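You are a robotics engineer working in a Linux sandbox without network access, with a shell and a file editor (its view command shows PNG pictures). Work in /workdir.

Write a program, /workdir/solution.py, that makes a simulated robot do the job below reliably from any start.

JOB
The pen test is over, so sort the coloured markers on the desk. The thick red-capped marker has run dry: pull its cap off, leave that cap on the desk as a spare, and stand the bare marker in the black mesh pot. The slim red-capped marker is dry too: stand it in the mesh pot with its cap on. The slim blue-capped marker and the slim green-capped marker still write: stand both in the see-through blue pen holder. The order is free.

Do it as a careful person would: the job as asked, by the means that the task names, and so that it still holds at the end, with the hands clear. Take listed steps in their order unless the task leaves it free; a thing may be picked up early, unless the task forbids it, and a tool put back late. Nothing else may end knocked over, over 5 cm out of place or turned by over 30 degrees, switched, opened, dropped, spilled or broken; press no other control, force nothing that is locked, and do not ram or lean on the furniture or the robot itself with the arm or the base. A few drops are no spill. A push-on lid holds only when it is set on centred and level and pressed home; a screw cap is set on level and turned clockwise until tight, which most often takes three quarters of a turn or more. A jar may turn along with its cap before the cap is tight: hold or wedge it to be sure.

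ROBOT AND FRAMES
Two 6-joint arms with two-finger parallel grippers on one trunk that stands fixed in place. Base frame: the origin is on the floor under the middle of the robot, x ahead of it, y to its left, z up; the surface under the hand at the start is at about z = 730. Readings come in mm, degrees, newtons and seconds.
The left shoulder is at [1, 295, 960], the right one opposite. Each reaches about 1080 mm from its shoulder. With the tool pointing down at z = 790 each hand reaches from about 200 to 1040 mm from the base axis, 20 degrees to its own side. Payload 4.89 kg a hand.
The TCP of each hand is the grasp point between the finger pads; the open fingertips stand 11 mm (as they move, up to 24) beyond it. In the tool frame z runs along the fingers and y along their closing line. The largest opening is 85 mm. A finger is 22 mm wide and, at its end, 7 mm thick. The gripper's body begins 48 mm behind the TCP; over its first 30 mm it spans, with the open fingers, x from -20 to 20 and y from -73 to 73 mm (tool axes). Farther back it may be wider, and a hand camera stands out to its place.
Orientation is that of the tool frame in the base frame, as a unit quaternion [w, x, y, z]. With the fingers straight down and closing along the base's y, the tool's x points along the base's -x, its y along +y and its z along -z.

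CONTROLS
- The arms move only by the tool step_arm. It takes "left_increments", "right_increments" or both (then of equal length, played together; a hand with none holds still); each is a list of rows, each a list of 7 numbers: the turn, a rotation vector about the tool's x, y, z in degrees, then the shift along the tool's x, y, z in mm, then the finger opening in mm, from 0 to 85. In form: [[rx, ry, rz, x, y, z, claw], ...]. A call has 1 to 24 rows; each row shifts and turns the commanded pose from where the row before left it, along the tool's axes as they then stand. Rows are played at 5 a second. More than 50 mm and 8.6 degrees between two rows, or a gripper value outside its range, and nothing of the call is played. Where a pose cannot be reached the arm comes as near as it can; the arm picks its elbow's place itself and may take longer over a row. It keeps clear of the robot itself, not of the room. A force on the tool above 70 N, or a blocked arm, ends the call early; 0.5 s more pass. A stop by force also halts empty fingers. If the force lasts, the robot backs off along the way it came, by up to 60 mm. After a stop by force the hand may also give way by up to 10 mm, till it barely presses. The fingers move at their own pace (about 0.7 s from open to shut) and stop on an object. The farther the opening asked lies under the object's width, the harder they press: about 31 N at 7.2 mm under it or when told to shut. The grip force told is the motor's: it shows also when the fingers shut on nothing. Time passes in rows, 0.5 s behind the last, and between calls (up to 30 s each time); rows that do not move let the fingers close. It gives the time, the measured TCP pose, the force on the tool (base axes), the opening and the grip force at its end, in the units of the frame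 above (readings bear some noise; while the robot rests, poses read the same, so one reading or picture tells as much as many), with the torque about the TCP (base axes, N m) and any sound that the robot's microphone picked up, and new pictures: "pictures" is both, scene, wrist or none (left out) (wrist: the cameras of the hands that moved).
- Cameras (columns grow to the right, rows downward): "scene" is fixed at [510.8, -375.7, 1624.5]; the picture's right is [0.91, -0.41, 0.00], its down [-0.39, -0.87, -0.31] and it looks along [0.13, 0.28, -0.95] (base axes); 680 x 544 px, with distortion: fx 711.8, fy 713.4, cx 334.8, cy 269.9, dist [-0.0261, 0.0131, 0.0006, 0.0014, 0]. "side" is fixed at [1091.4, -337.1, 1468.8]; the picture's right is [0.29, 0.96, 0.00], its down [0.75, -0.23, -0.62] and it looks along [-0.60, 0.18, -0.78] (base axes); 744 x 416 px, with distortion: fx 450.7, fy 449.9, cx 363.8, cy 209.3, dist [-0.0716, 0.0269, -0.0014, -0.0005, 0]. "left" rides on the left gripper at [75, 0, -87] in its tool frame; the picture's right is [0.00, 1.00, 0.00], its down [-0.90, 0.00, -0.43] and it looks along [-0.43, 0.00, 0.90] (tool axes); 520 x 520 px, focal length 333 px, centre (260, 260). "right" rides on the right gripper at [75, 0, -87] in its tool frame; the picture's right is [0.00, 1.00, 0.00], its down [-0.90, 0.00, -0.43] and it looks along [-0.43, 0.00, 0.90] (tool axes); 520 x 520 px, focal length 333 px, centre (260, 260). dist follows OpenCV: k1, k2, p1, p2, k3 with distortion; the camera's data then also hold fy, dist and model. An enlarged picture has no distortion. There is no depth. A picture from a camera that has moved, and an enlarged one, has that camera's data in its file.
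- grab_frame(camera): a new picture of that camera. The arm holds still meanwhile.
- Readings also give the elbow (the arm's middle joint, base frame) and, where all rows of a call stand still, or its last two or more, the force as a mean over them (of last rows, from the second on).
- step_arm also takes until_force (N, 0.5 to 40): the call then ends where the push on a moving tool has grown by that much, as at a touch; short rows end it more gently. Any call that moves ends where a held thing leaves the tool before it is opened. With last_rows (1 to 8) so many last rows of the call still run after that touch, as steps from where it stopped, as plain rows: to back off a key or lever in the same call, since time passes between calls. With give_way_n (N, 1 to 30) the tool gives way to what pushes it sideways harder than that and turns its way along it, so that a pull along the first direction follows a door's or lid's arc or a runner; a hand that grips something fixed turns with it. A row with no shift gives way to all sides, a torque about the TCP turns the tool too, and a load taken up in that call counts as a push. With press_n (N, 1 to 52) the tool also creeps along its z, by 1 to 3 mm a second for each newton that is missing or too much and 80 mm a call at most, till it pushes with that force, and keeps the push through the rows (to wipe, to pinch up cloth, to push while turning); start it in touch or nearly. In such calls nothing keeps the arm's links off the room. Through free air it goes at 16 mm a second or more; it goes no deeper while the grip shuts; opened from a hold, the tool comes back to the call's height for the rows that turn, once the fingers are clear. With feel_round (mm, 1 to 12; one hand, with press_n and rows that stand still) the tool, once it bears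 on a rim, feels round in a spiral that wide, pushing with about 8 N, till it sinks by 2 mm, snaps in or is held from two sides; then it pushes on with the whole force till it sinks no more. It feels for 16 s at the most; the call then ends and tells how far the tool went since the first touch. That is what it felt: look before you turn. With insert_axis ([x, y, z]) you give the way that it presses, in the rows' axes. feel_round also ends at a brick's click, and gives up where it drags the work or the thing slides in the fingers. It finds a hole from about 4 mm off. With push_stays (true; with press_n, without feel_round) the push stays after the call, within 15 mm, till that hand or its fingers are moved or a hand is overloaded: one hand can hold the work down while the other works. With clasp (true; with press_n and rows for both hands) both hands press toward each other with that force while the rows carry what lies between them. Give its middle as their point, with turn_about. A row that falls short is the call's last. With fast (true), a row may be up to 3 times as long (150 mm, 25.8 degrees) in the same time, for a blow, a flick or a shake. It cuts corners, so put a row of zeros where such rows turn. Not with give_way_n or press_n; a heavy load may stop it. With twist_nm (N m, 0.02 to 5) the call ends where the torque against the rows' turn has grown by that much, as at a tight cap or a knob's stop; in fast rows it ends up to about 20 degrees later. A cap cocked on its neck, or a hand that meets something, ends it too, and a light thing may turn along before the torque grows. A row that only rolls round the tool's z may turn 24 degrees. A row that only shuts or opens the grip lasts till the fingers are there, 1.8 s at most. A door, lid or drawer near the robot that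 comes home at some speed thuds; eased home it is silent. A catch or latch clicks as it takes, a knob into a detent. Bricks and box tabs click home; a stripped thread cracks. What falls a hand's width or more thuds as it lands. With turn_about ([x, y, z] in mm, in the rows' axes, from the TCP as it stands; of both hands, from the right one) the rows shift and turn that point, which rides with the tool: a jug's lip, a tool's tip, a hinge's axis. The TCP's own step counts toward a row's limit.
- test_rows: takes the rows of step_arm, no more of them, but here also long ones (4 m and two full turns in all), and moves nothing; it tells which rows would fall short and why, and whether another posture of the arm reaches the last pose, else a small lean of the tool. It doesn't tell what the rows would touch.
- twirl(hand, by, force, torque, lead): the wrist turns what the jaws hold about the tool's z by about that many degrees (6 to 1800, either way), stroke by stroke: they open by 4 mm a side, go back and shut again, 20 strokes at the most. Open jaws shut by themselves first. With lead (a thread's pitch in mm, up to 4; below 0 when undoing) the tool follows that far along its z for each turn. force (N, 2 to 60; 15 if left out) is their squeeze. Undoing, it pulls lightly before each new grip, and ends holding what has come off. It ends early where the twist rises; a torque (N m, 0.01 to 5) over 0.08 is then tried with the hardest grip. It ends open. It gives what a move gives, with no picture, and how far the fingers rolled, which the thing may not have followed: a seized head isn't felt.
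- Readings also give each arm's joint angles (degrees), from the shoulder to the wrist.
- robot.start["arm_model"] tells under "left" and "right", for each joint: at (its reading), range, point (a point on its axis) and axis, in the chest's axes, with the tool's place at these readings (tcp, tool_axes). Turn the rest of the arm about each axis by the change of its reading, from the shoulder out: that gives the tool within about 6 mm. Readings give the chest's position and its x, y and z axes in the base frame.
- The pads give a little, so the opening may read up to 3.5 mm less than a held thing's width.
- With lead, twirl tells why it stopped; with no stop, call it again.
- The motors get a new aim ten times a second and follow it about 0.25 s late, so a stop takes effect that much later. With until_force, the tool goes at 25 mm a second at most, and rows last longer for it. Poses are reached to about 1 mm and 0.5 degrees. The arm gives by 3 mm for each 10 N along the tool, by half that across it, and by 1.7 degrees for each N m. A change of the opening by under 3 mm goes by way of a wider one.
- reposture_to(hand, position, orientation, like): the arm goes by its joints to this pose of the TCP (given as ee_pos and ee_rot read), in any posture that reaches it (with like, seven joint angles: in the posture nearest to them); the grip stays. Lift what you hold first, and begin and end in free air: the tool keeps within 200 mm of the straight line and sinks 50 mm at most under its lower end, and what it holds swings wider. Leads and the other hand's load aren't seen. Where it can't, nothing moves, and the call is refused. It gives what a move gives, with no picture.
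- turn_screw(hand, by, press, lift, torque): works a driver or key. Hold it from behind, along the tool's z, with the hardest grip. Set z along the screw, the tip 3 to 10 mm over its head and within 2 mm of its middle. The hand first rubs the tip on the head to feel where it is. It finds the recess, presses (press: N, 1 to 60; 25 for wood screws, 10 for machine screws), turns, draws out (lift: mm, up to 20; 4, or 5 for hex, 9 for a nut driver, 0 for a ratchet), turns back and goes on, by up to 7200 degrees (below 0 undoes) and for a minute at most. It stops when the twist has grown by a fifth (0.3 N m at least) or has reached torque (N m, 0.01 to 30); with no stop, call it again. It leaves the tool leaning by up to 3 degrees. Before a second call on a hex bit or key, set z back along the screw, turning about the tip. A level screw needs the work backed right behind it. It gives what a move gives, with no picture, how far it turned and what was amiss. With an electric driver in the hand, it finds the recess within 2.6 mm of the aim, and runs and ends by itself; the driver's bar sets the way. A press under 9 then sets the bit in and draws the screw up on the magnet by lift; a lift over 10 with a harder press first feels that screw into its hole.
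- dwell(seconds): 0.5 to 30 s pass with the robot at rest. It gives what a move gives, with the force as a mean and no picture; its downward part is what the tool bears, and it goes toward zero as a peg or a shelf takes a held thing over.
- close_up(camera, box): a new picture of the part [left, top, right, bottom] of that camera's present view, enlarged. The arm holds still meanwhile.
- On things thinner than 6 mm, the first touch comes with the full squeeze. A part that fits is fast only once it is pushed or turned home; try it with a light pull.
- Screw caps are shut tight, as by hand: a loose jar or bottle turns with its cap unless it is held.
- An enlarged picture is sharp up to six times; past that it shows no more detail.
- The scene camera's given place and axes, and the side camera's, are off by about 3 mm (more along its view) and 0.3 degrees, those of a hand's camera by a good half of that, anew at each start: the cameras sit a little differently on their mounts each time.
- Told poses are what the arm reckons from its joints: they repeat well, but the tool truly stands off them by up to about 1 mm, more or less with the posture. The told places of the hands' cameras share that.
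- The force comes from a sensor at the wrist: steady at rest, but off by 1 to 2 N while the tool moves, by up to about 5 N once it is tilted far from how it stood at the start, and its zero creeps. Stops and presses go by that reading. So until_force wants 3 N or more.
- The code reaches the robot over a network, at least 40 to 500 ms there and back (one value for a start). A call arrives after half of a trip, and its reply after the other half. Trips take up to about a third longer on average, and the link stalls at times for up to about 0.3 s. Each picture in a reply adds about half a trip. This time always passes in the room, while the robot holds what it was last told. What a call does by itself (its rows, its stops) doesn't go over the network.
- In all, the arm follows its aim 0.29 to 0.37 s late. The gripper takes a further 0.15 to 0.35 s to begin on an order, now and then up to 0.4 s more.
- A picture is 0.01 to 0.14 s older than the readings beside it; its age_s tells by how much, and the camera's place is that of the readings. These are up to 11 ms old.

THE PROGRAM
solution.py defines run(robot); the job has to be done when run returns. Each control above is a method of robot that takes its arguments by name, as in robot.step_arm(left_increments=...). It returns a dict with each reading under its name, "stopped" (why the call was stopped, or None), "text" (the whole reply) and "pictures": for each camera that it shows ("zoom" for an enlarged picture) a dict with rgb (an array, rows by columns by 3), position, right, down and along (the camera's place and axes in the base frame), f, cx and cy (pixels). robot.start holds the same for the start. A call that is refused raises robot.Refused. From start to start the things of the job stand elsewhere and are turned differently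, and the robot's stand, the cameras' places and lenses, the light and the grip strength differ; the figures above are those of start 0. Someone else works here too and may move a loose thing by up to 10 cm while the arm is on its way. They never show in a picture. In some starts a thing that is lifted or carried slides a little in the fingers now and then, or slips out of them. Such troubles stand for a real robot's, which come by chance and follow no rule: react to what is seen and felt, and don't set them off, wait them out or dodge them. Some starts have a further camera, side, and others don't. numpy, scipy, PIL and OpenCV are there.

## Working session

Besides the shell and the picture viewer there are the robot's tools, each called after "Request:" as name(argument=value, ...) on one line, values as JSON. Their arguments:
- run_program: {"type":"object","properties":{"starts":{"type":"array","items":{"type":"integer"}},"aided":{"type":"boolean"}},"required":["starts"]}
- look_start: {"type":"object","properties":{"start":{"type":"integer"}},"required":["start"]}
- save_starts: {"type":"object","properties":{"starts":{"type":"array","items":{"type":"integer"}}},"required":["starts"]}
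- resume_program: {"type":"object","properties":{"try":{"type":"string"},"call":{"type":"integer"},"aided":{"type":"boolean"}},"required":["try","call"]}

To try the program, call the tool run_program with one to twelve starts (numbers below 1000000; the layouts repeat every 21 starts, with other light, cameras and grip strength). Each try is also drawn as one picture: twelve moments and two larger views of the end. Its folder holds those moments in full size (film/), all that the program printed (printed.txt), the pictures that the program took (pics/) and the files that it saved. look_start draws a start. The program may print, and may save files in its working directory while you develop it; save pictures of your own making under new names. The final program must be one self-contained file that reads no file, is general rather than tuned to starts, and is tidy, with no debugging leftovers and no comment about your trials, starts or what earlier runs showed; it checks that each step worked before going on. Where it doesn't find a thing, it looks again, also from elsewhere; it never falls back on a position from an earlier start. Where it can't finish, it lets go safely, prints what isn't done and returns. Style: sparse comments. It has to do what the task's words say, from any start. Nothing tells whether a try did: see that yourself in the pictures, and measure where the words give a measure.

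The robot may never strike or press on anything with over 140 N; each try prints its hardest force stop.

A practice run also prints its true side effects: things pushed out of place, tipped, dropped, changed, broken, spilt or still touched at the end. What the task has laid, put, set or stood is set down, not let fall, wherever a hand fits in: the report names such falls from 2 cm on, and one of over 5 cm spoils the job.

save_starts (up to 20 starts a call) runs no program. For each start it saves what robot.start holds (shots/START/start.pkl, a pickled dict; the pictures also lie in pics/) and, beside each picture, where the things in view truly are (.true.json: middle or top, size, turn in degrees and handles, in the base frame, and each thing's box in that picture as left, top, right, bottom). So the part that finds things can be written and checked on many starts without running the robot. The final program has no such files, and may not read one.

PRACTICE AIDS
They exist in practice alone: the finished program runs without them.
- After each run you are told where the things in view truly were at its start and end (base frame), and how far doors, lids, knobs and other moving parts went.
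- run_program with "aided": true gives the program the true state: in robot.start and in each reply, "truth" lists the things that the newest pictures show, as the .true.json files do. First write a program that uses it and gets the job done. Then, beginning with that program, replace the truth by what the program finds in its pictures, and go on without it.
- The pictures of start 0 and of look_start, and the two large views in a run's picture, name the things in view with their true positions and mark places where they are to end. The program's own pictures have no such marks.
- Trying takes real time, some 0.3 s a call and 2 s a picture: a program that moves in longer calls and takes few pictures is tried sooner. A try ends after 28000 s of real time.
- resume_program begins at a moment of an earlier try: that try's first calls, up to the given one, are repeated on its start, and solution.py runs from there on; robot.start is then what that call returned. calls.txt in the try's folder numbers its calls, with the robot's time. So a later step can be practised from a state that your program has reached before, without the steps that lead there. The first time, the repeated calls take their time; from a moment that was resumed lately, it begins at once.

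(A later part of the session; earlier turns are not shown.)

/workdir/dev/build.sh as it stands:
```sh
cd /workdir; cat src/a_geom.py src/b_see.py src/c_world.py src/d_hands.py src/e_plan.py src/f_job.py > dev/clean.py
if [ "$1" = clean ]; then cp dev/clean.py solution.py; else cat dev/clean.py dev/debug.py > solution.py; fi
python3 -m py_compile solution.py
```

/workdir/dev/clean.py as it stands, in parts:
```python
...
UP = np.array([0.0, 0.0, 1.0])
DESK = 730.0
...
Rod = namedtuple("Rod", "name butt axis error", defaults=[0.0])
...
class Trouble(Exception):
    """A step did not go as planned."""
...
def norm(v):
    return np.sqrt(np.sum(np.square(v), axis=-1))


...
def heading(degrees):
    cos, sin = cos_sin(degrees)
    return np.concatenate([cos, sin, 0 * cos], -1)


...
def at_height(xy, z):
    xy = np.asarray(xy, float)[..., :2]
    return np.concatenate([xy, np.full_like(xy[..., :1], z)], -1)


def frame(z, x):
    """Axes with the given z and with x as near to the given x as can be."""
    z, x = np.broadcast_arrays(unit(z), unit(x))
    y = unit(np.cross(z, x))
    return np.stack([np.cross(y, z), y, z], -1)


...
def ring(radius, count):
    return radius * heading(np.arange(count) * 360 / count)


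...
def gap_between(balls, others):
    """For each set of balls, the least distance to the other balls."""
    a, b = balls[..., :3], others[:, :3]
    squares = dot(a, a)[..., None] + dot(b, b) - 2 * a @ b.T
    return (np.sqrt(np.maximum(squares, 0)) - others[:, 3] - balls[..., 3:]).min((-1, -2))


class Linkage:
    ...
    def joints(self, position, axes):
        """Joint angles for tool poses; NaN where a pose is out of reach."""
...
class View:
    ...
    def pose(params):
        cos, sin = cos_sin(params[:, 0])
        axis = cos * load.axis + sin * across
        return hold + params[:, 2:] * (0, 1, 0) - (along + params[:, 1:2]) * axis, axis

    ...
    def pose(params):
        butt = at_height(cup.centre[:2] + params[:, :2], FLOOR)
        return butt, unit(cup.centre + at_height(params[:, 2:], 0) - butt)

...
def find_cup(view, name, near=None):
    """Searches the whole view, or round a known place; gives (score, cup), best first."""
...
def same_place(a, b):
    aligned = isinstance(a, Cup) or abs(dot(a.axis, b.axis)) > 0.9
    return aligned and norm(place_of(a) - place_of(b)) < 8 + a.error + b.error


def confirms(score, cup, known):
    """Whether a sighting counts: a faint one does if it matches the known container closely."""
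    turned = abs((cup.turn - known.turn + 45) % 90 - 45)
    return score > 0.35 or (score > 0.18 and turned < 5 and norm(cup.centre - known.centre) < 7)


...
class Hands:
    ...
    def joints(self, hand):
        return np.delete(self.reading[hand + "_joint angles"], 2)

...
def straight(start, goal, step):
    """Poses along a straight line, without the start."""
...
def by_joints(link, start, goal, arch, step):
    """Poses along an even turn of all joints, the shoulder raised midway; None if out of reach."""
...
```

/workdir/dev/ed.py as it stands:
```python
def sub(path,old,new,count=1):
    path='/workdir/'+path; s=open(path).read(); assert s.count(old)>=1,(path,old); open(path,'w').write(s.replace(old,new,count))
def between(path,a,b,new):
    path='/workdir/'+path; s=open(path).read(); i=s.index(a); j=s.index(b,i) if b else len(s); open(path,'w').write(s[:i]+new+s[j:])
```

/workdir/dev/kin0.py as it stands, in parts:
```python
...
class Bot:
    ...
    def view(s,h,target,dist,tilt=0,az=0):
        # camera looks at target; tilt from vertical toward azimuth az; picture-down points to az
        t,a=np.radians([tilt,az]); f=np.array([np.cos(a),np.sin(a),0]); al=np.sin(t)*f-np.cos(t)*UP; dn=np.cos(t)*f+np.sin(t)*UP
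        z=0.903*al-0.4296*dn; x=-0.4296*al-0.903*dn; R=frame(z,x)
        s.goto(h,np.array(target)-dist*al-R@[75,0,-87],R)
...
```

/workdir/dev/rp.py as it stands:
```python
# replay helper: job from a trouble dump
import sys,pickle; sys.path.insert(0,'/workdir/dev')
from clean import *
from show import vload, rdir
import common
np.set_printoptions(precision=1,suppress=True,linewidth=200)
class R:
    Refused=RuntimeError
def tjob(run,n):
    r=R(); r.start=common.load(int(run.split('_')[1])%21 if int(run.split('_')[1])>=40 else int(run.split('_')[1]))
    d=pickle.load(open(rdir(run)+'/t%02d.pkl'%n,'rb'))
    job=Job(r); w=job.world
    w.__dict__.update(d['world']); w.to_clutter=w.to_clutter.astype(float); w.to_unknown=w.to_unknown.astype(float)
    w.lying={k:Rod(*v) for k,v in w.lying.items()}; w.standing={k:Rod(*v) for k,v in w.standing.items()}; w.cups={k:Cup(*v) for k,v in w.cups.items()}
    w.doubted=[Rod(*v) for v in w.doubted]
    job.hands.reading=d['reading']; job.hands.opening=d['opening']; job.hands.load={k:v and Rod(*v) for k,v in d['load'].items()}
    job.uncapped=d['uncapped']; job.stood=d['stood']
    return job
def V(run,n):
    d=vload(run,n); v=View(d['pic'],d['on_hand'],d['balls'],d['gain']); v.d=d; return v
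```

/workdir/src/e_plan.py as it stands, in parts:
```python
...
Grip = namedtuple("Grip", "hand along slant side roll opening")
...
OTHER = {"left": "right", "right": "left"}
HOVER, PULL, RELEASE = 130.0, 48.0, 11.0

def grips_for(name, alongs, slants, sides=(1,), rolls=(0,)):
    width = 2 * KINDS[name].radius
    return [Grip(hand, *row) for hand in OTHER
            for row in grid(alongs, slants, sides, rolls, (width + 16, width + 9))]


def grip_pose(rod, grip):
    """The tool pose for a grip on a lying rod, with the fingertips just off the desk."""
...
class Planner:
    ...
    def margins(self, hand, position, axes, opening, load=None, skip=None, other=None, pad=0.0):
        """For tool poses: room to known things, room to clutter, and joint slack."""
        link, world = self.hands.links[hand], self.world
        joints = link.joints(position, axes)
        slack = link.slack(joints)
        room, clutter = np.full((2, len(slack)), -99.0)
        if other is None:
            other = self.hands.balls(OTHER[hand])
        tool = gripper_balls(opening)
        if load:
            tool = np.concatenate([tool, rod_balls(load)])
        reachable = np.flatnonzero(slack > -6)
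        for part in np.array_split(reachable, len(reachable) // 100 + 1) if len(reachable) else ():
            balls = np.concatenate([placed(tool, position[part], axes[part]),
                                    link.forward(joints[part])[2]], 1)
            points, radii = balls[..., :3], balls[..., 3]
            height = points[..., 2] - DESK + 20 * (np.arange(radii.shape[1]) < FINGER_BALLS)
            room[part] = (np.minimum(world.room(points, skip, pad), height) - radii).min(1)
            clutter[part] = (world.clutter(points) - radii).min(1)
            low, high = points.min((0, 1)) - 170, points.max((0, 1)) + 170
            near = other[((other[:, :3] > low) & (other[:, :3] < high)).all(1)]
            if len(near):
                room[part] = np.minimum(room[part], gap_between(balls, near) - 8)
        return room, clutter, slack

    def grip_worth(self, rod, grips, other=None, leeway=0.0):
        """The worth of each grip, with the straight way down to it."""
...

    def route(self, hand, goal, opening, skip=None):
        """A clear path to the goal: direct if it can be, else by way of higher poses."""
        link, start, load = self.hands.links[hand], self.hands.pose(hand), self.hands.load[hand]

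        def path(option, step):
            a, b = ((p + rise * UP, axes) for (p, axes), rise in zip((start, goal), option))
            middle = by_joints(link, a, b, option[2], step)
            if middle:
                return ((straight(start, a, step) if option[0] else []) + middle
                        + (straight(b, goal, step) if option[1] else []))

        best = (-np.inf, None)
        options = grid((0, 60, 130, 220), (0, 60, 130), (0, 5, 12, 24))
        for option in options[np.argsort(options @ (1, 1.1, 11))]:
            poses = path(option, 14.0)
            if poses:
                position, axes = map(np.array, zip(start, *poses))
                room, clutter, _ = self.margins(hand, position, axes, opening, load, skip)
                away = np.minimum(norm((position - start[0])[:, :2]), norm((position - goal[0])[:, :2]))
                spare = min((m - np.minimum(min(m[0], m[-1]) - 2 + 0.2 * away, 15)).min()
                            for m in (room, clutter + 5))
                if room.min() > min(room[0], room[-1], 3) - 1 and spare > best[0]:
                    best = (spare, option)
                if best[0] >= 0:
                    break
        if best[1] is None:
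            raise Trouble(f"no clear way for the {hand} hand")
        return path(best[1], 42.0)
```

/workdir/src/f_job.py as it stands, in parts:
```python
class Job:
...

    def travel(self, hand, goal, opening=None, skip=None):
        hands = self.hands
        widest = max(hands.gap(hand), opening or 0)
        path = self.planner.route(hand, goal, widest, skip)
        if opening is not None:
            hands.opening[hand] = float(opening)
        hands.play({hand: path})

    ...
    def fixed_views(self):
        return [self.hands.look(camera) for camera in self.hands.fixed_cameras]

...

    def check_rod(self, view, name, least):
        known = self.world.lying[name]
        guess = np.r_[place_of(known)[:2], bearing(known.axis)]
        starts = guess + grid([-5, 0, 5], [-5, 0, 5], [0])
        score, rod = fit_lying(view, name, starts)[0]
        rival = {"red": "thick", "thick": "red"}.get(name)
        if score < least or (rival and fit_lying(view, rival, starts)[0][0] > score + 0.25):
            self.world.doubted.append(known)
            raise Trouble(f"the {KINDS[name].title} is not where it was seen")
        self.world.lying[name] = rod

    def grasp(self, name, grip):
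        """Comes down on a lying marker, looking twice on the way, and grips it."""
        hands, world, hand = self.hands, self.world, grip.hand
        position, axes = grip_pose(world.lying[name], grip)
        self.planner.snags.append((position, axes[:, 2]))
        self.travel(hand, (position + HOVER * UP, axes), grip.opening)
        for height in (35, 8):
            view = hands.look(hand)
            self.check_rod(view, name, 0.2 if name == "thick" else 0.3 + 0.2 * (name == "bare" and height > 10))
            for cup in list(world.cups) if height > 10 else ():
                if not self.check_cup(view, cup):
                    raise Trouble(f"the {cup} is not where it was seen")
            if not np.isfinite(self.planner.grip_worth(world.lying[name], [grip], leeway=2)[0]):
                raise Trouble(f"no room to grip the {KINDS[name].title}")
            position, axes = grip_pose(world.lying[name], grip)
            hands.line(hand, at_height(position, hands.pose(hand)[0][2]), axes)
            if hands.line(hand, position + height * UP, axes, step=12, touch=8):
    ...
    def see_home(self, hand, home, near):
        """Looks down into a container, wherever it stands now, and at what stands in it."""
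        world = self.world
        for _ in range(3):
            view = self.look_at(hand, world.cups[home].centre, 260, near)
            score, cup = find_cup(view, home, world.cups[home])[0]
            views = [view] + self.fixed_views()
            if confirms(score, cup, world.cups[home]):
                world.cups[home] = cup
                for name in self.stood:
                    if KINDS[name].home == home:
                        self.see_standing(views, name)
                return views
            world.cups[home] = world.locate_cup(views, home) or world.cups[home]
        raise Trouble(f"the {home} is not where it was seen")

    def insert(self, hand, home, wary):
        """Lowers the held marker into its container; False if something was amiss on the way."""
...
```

View /workdir/runs/010_start18/film.png

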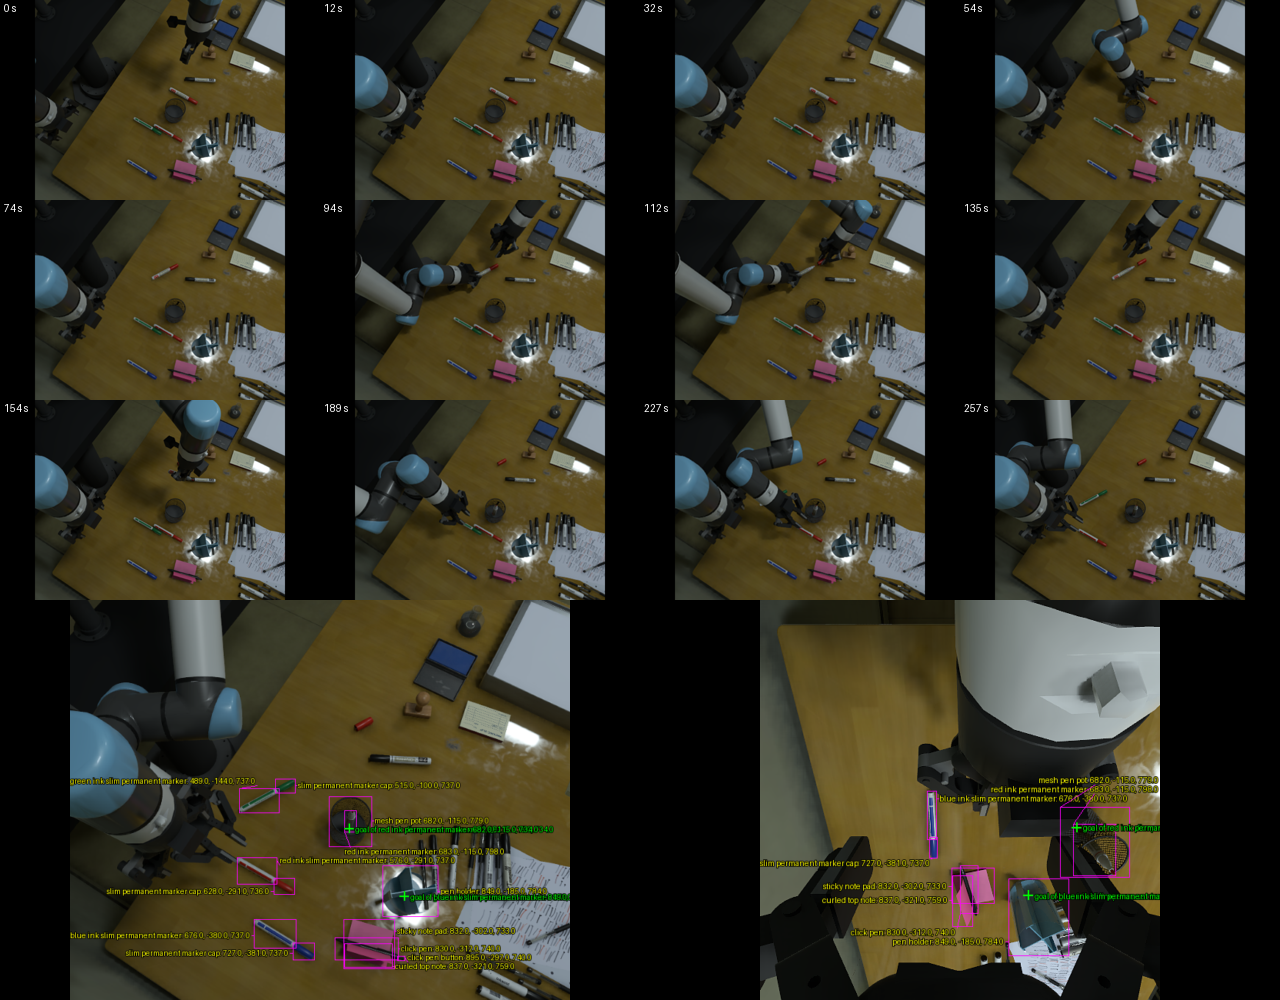

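```bash
cd /workdir; python3 - <<'EOF'
import sys; sys.path.insert(0,'dev')
from ed import *
sub('src/e_plan.py','room[part] = np.minimum(room[part], gap_between(balls, near) - 8)','room[part] = np.minimum(room[part], 0.2 * (gap_between(balls, near) - 8))')
between('src/e_plan.py','    def route(',None,'''    def route(self, hand, goal, opening):
        """A clear path to the goal: direct if it can be, else by way of poses above or aside."""
        link, start, load = self.hands.links[hand], self.hands.pose(hand), self.hands.load[hand]

        def path(leave, arrive, arch, step):
            a, b = (start[0] + leave, start[1]), (goal[0] + arrive, goal[1])
            middle = by_joints(link, a, b, arch, step)
            if middle:
                return ((straight(start, a, step) if leave.any() else []) + middle
                        + (straight(b, goal, step) if arrive.any() else []))

        best = (-np.inf, None)
        for count, option in enumerate(DETOURS):
            poses = path(*option, 14.0)
            if poses:
                position, axes = map(np.array, zip(start, *poses))
                room, clutter, _ = self.margins(hand, position, axes, opening, load)
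                away = np.minimum(norm((position - start[0])[:, :2]), norm((position - goal[0])[:, :2]))
                spare = min((m - np.minimum(min(m[0], m[-1]) - 2 + 0.2 * away, 15)).min()
                            for m in (room, clutter + 5))
                if room.min() > min(room[0], room[-1], 3) - 1 and spare > best[0]:
                    best = (spare, option)
            if best[0] >= -0.06 * count:
                break
        if best[1] is None:
            raise Trouble(f"no clear way for the {hand} hand")
        return path(*best[1], 42.0)

''')
sub('src/e_plan.py','''def grips_for(''','''def detours():
    """Ways round (offset at the start, offset at the goal, arch), the shortest first."""
    rises = list(np.outer((0, 60, 130, 220), UP))
    asides = [step + rise for step in ring(140, 6) for rise in rises[:2]]
    pairs = [(a, b) for a in rises for b in rises[:3]]
    pairs += [pair for aside in asides for rise in rises[::2] for pair in ((aside, rise), (rise, aside))]
    ways = [(a, b, arch) for a, b in pairs for arch in (0, 5, 12, 24)]
    return sorted(ways, key=lambda way: norm(way[0]) + 1.1 * norm(way[1]) + 11 * way[2]
                  + 1.5 * norm((way[0] + way[1])[:2]))


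DETOURS = detours()


def grips_for(''')
sub('src/f_job.py','def travel(self, hand, goal, opening=None, skip=None):','def travel(self, hand, goal, opening=None):')
sub('src/f_job.py','route(hand, goal, widest, skip)','route(hand, goal, widest)')
sub('src/f_job.py','''            score, cup = find_cup(view, home, world.cups[home])[0]
            views = [view] + self.fixed_views()
            if confirms(score, cup, world.cups[home]):
''','''            score, cup = find_cup(view, home, world.cups[home])[0]
            rivals = [s for s, other in find_cup(view, home) if not same_place(cup, other)]
            views = [view] + self.fixed_views()
            if confirms(score, cup, world.cups[home]) and max(rivals, default=0) < score + 0.15:
''')
EOF
grep -n "skip" src/f_job.py; sh dev/build.sh
cat > dev/t13.py <<'EOF'
# random grips: is there always a way there and back?
from rp import *
import time, sys
def setpose(job,h,p,a,gap=85):
    rd=job.hands.reading=dict(job.hands.reading); rd[h+'_ee_pos']=p; x,y,z,w=Rotation.from_matrix(a).as_quat(); rd[h+'_ee_rot']=[w,x,y,z]
    rd[h+'_joint angles']=np.insert(job.hands.links[h].joints(p,a),2,0); rd[h+'_finger_gap']=gap
job=tjob('10_18',2); t=time.time()
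park={h:(at_height(job.PARK[h],DESK+320),frame(-UP,[-1,0,0])) for h in OTHER}
P=job.planner.route('left',park['left'],85); print(len(P),time.time()-t,np.array([p for p,a in P])[:6])
rng=np.random.default_rng(int(sys.argv[1])); n=bad=0; T=[]
for run in sys.argv[2:]:
  job=tjob(run,1); job.hands.load=dict.fromkeys(OTHER); job.world.standing={}
  m=0
  while m<60:
    for h in OTHER: setpose(job,h,*park[h])
    rod=Rod('red',np.array([rng.uniform(450,900),rng.uniform(-500,250),736.5]),heading(rng.uniform(0,360)))
    g=Grip(str(rng.choice(list(OTHER))),rng.choice([30,70,112]),rng.choice([45,60,90,120,135]),rng.choice([1,-1]),0,29)
    v=job.planner.grip_worth(rod,[g])[0]
    if v<-12: continue
    m+=1; n+=1; p,a=grip_pose(rod,g); hov=(p+HOVER*UP,a)
    for k in (0,1):
        t=time.time()
        try:
            if k: setpose(job,g.hand,*hov,24)
            job.planner.route(g.hand,park[g.hand] if k else hov,85)
        except Trouble: bad+=1; print(run,'back' if k else 'there',g.hand,hov[0],a[:,2],round(v,1),job.hands.links[g.hand].joints(*hov))
        T.append(time.time()-t)
print(n,bad,np.percentile(T,[50,90,99,100]))
EOF
cd dev; (python3 t13.py 1 10_18 9_9 > /tmp/a.txt & python3 t13.py 2 10_20 9_17 > /tmp/b.txt; wait); cat /tmp/a.txt /tmp/b.txt
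```

```text
16 1.2270028591156006 [[ 518.  -261.   879.4]
 [ 500.5 -230.7  879.4]
 [ 483.  -200.4  879.4]
 [ 465.5 -170.1  879.4]
 [ 491.1 -142.   892.5]
 [ 513.5 -111.4  905.7]]
120 0 [0.  0.  1.8 3.6]
16 1.368910551071167 [[ 518.  -261.   879.4]
 [ 500.5 -230.7  879.4]
 [ 483.  -200.4  879.4]
 [ 465.5 -170.1  879.4]
 [ 491.1 -142.   892.5]
 [ 513.5 -111.4  905.7]]
120 0 [0.  0.  0.9 2.6]
```

```bash
cd /workdir; python3 - <<'EOF'
import sys; sys.path.insert(0,'dev')
from ed import *
sub('src/f_job.py','def check_rod(self, view, name, least):\n','def check_rod(self, view, name):\n        """Refines a lying marker\'s place from a near view."""\n')
sub('src/f_job.py','''        if score < least or''','''        least = {"thick": 0.2, "bare": 0.42}.get(name, 0.3)
        if score < least or''')
sub('src/f_job.py','self.check_rod(view, name, 0.2 if name == "thick" else 0.3 + 0.2 * (name == "bare" and height > 10))','self.check_rod(view, name)')
EOF
sh dev/build.sh clean; awk 'length>110' solution.py; python3 -m pyflakes solution.py 2>&1 | head; wc -l solution.py; cp solution.py dev/clean_v2.py
```

```text
python3.13: No module named pyflakes
1466 solution.py
```

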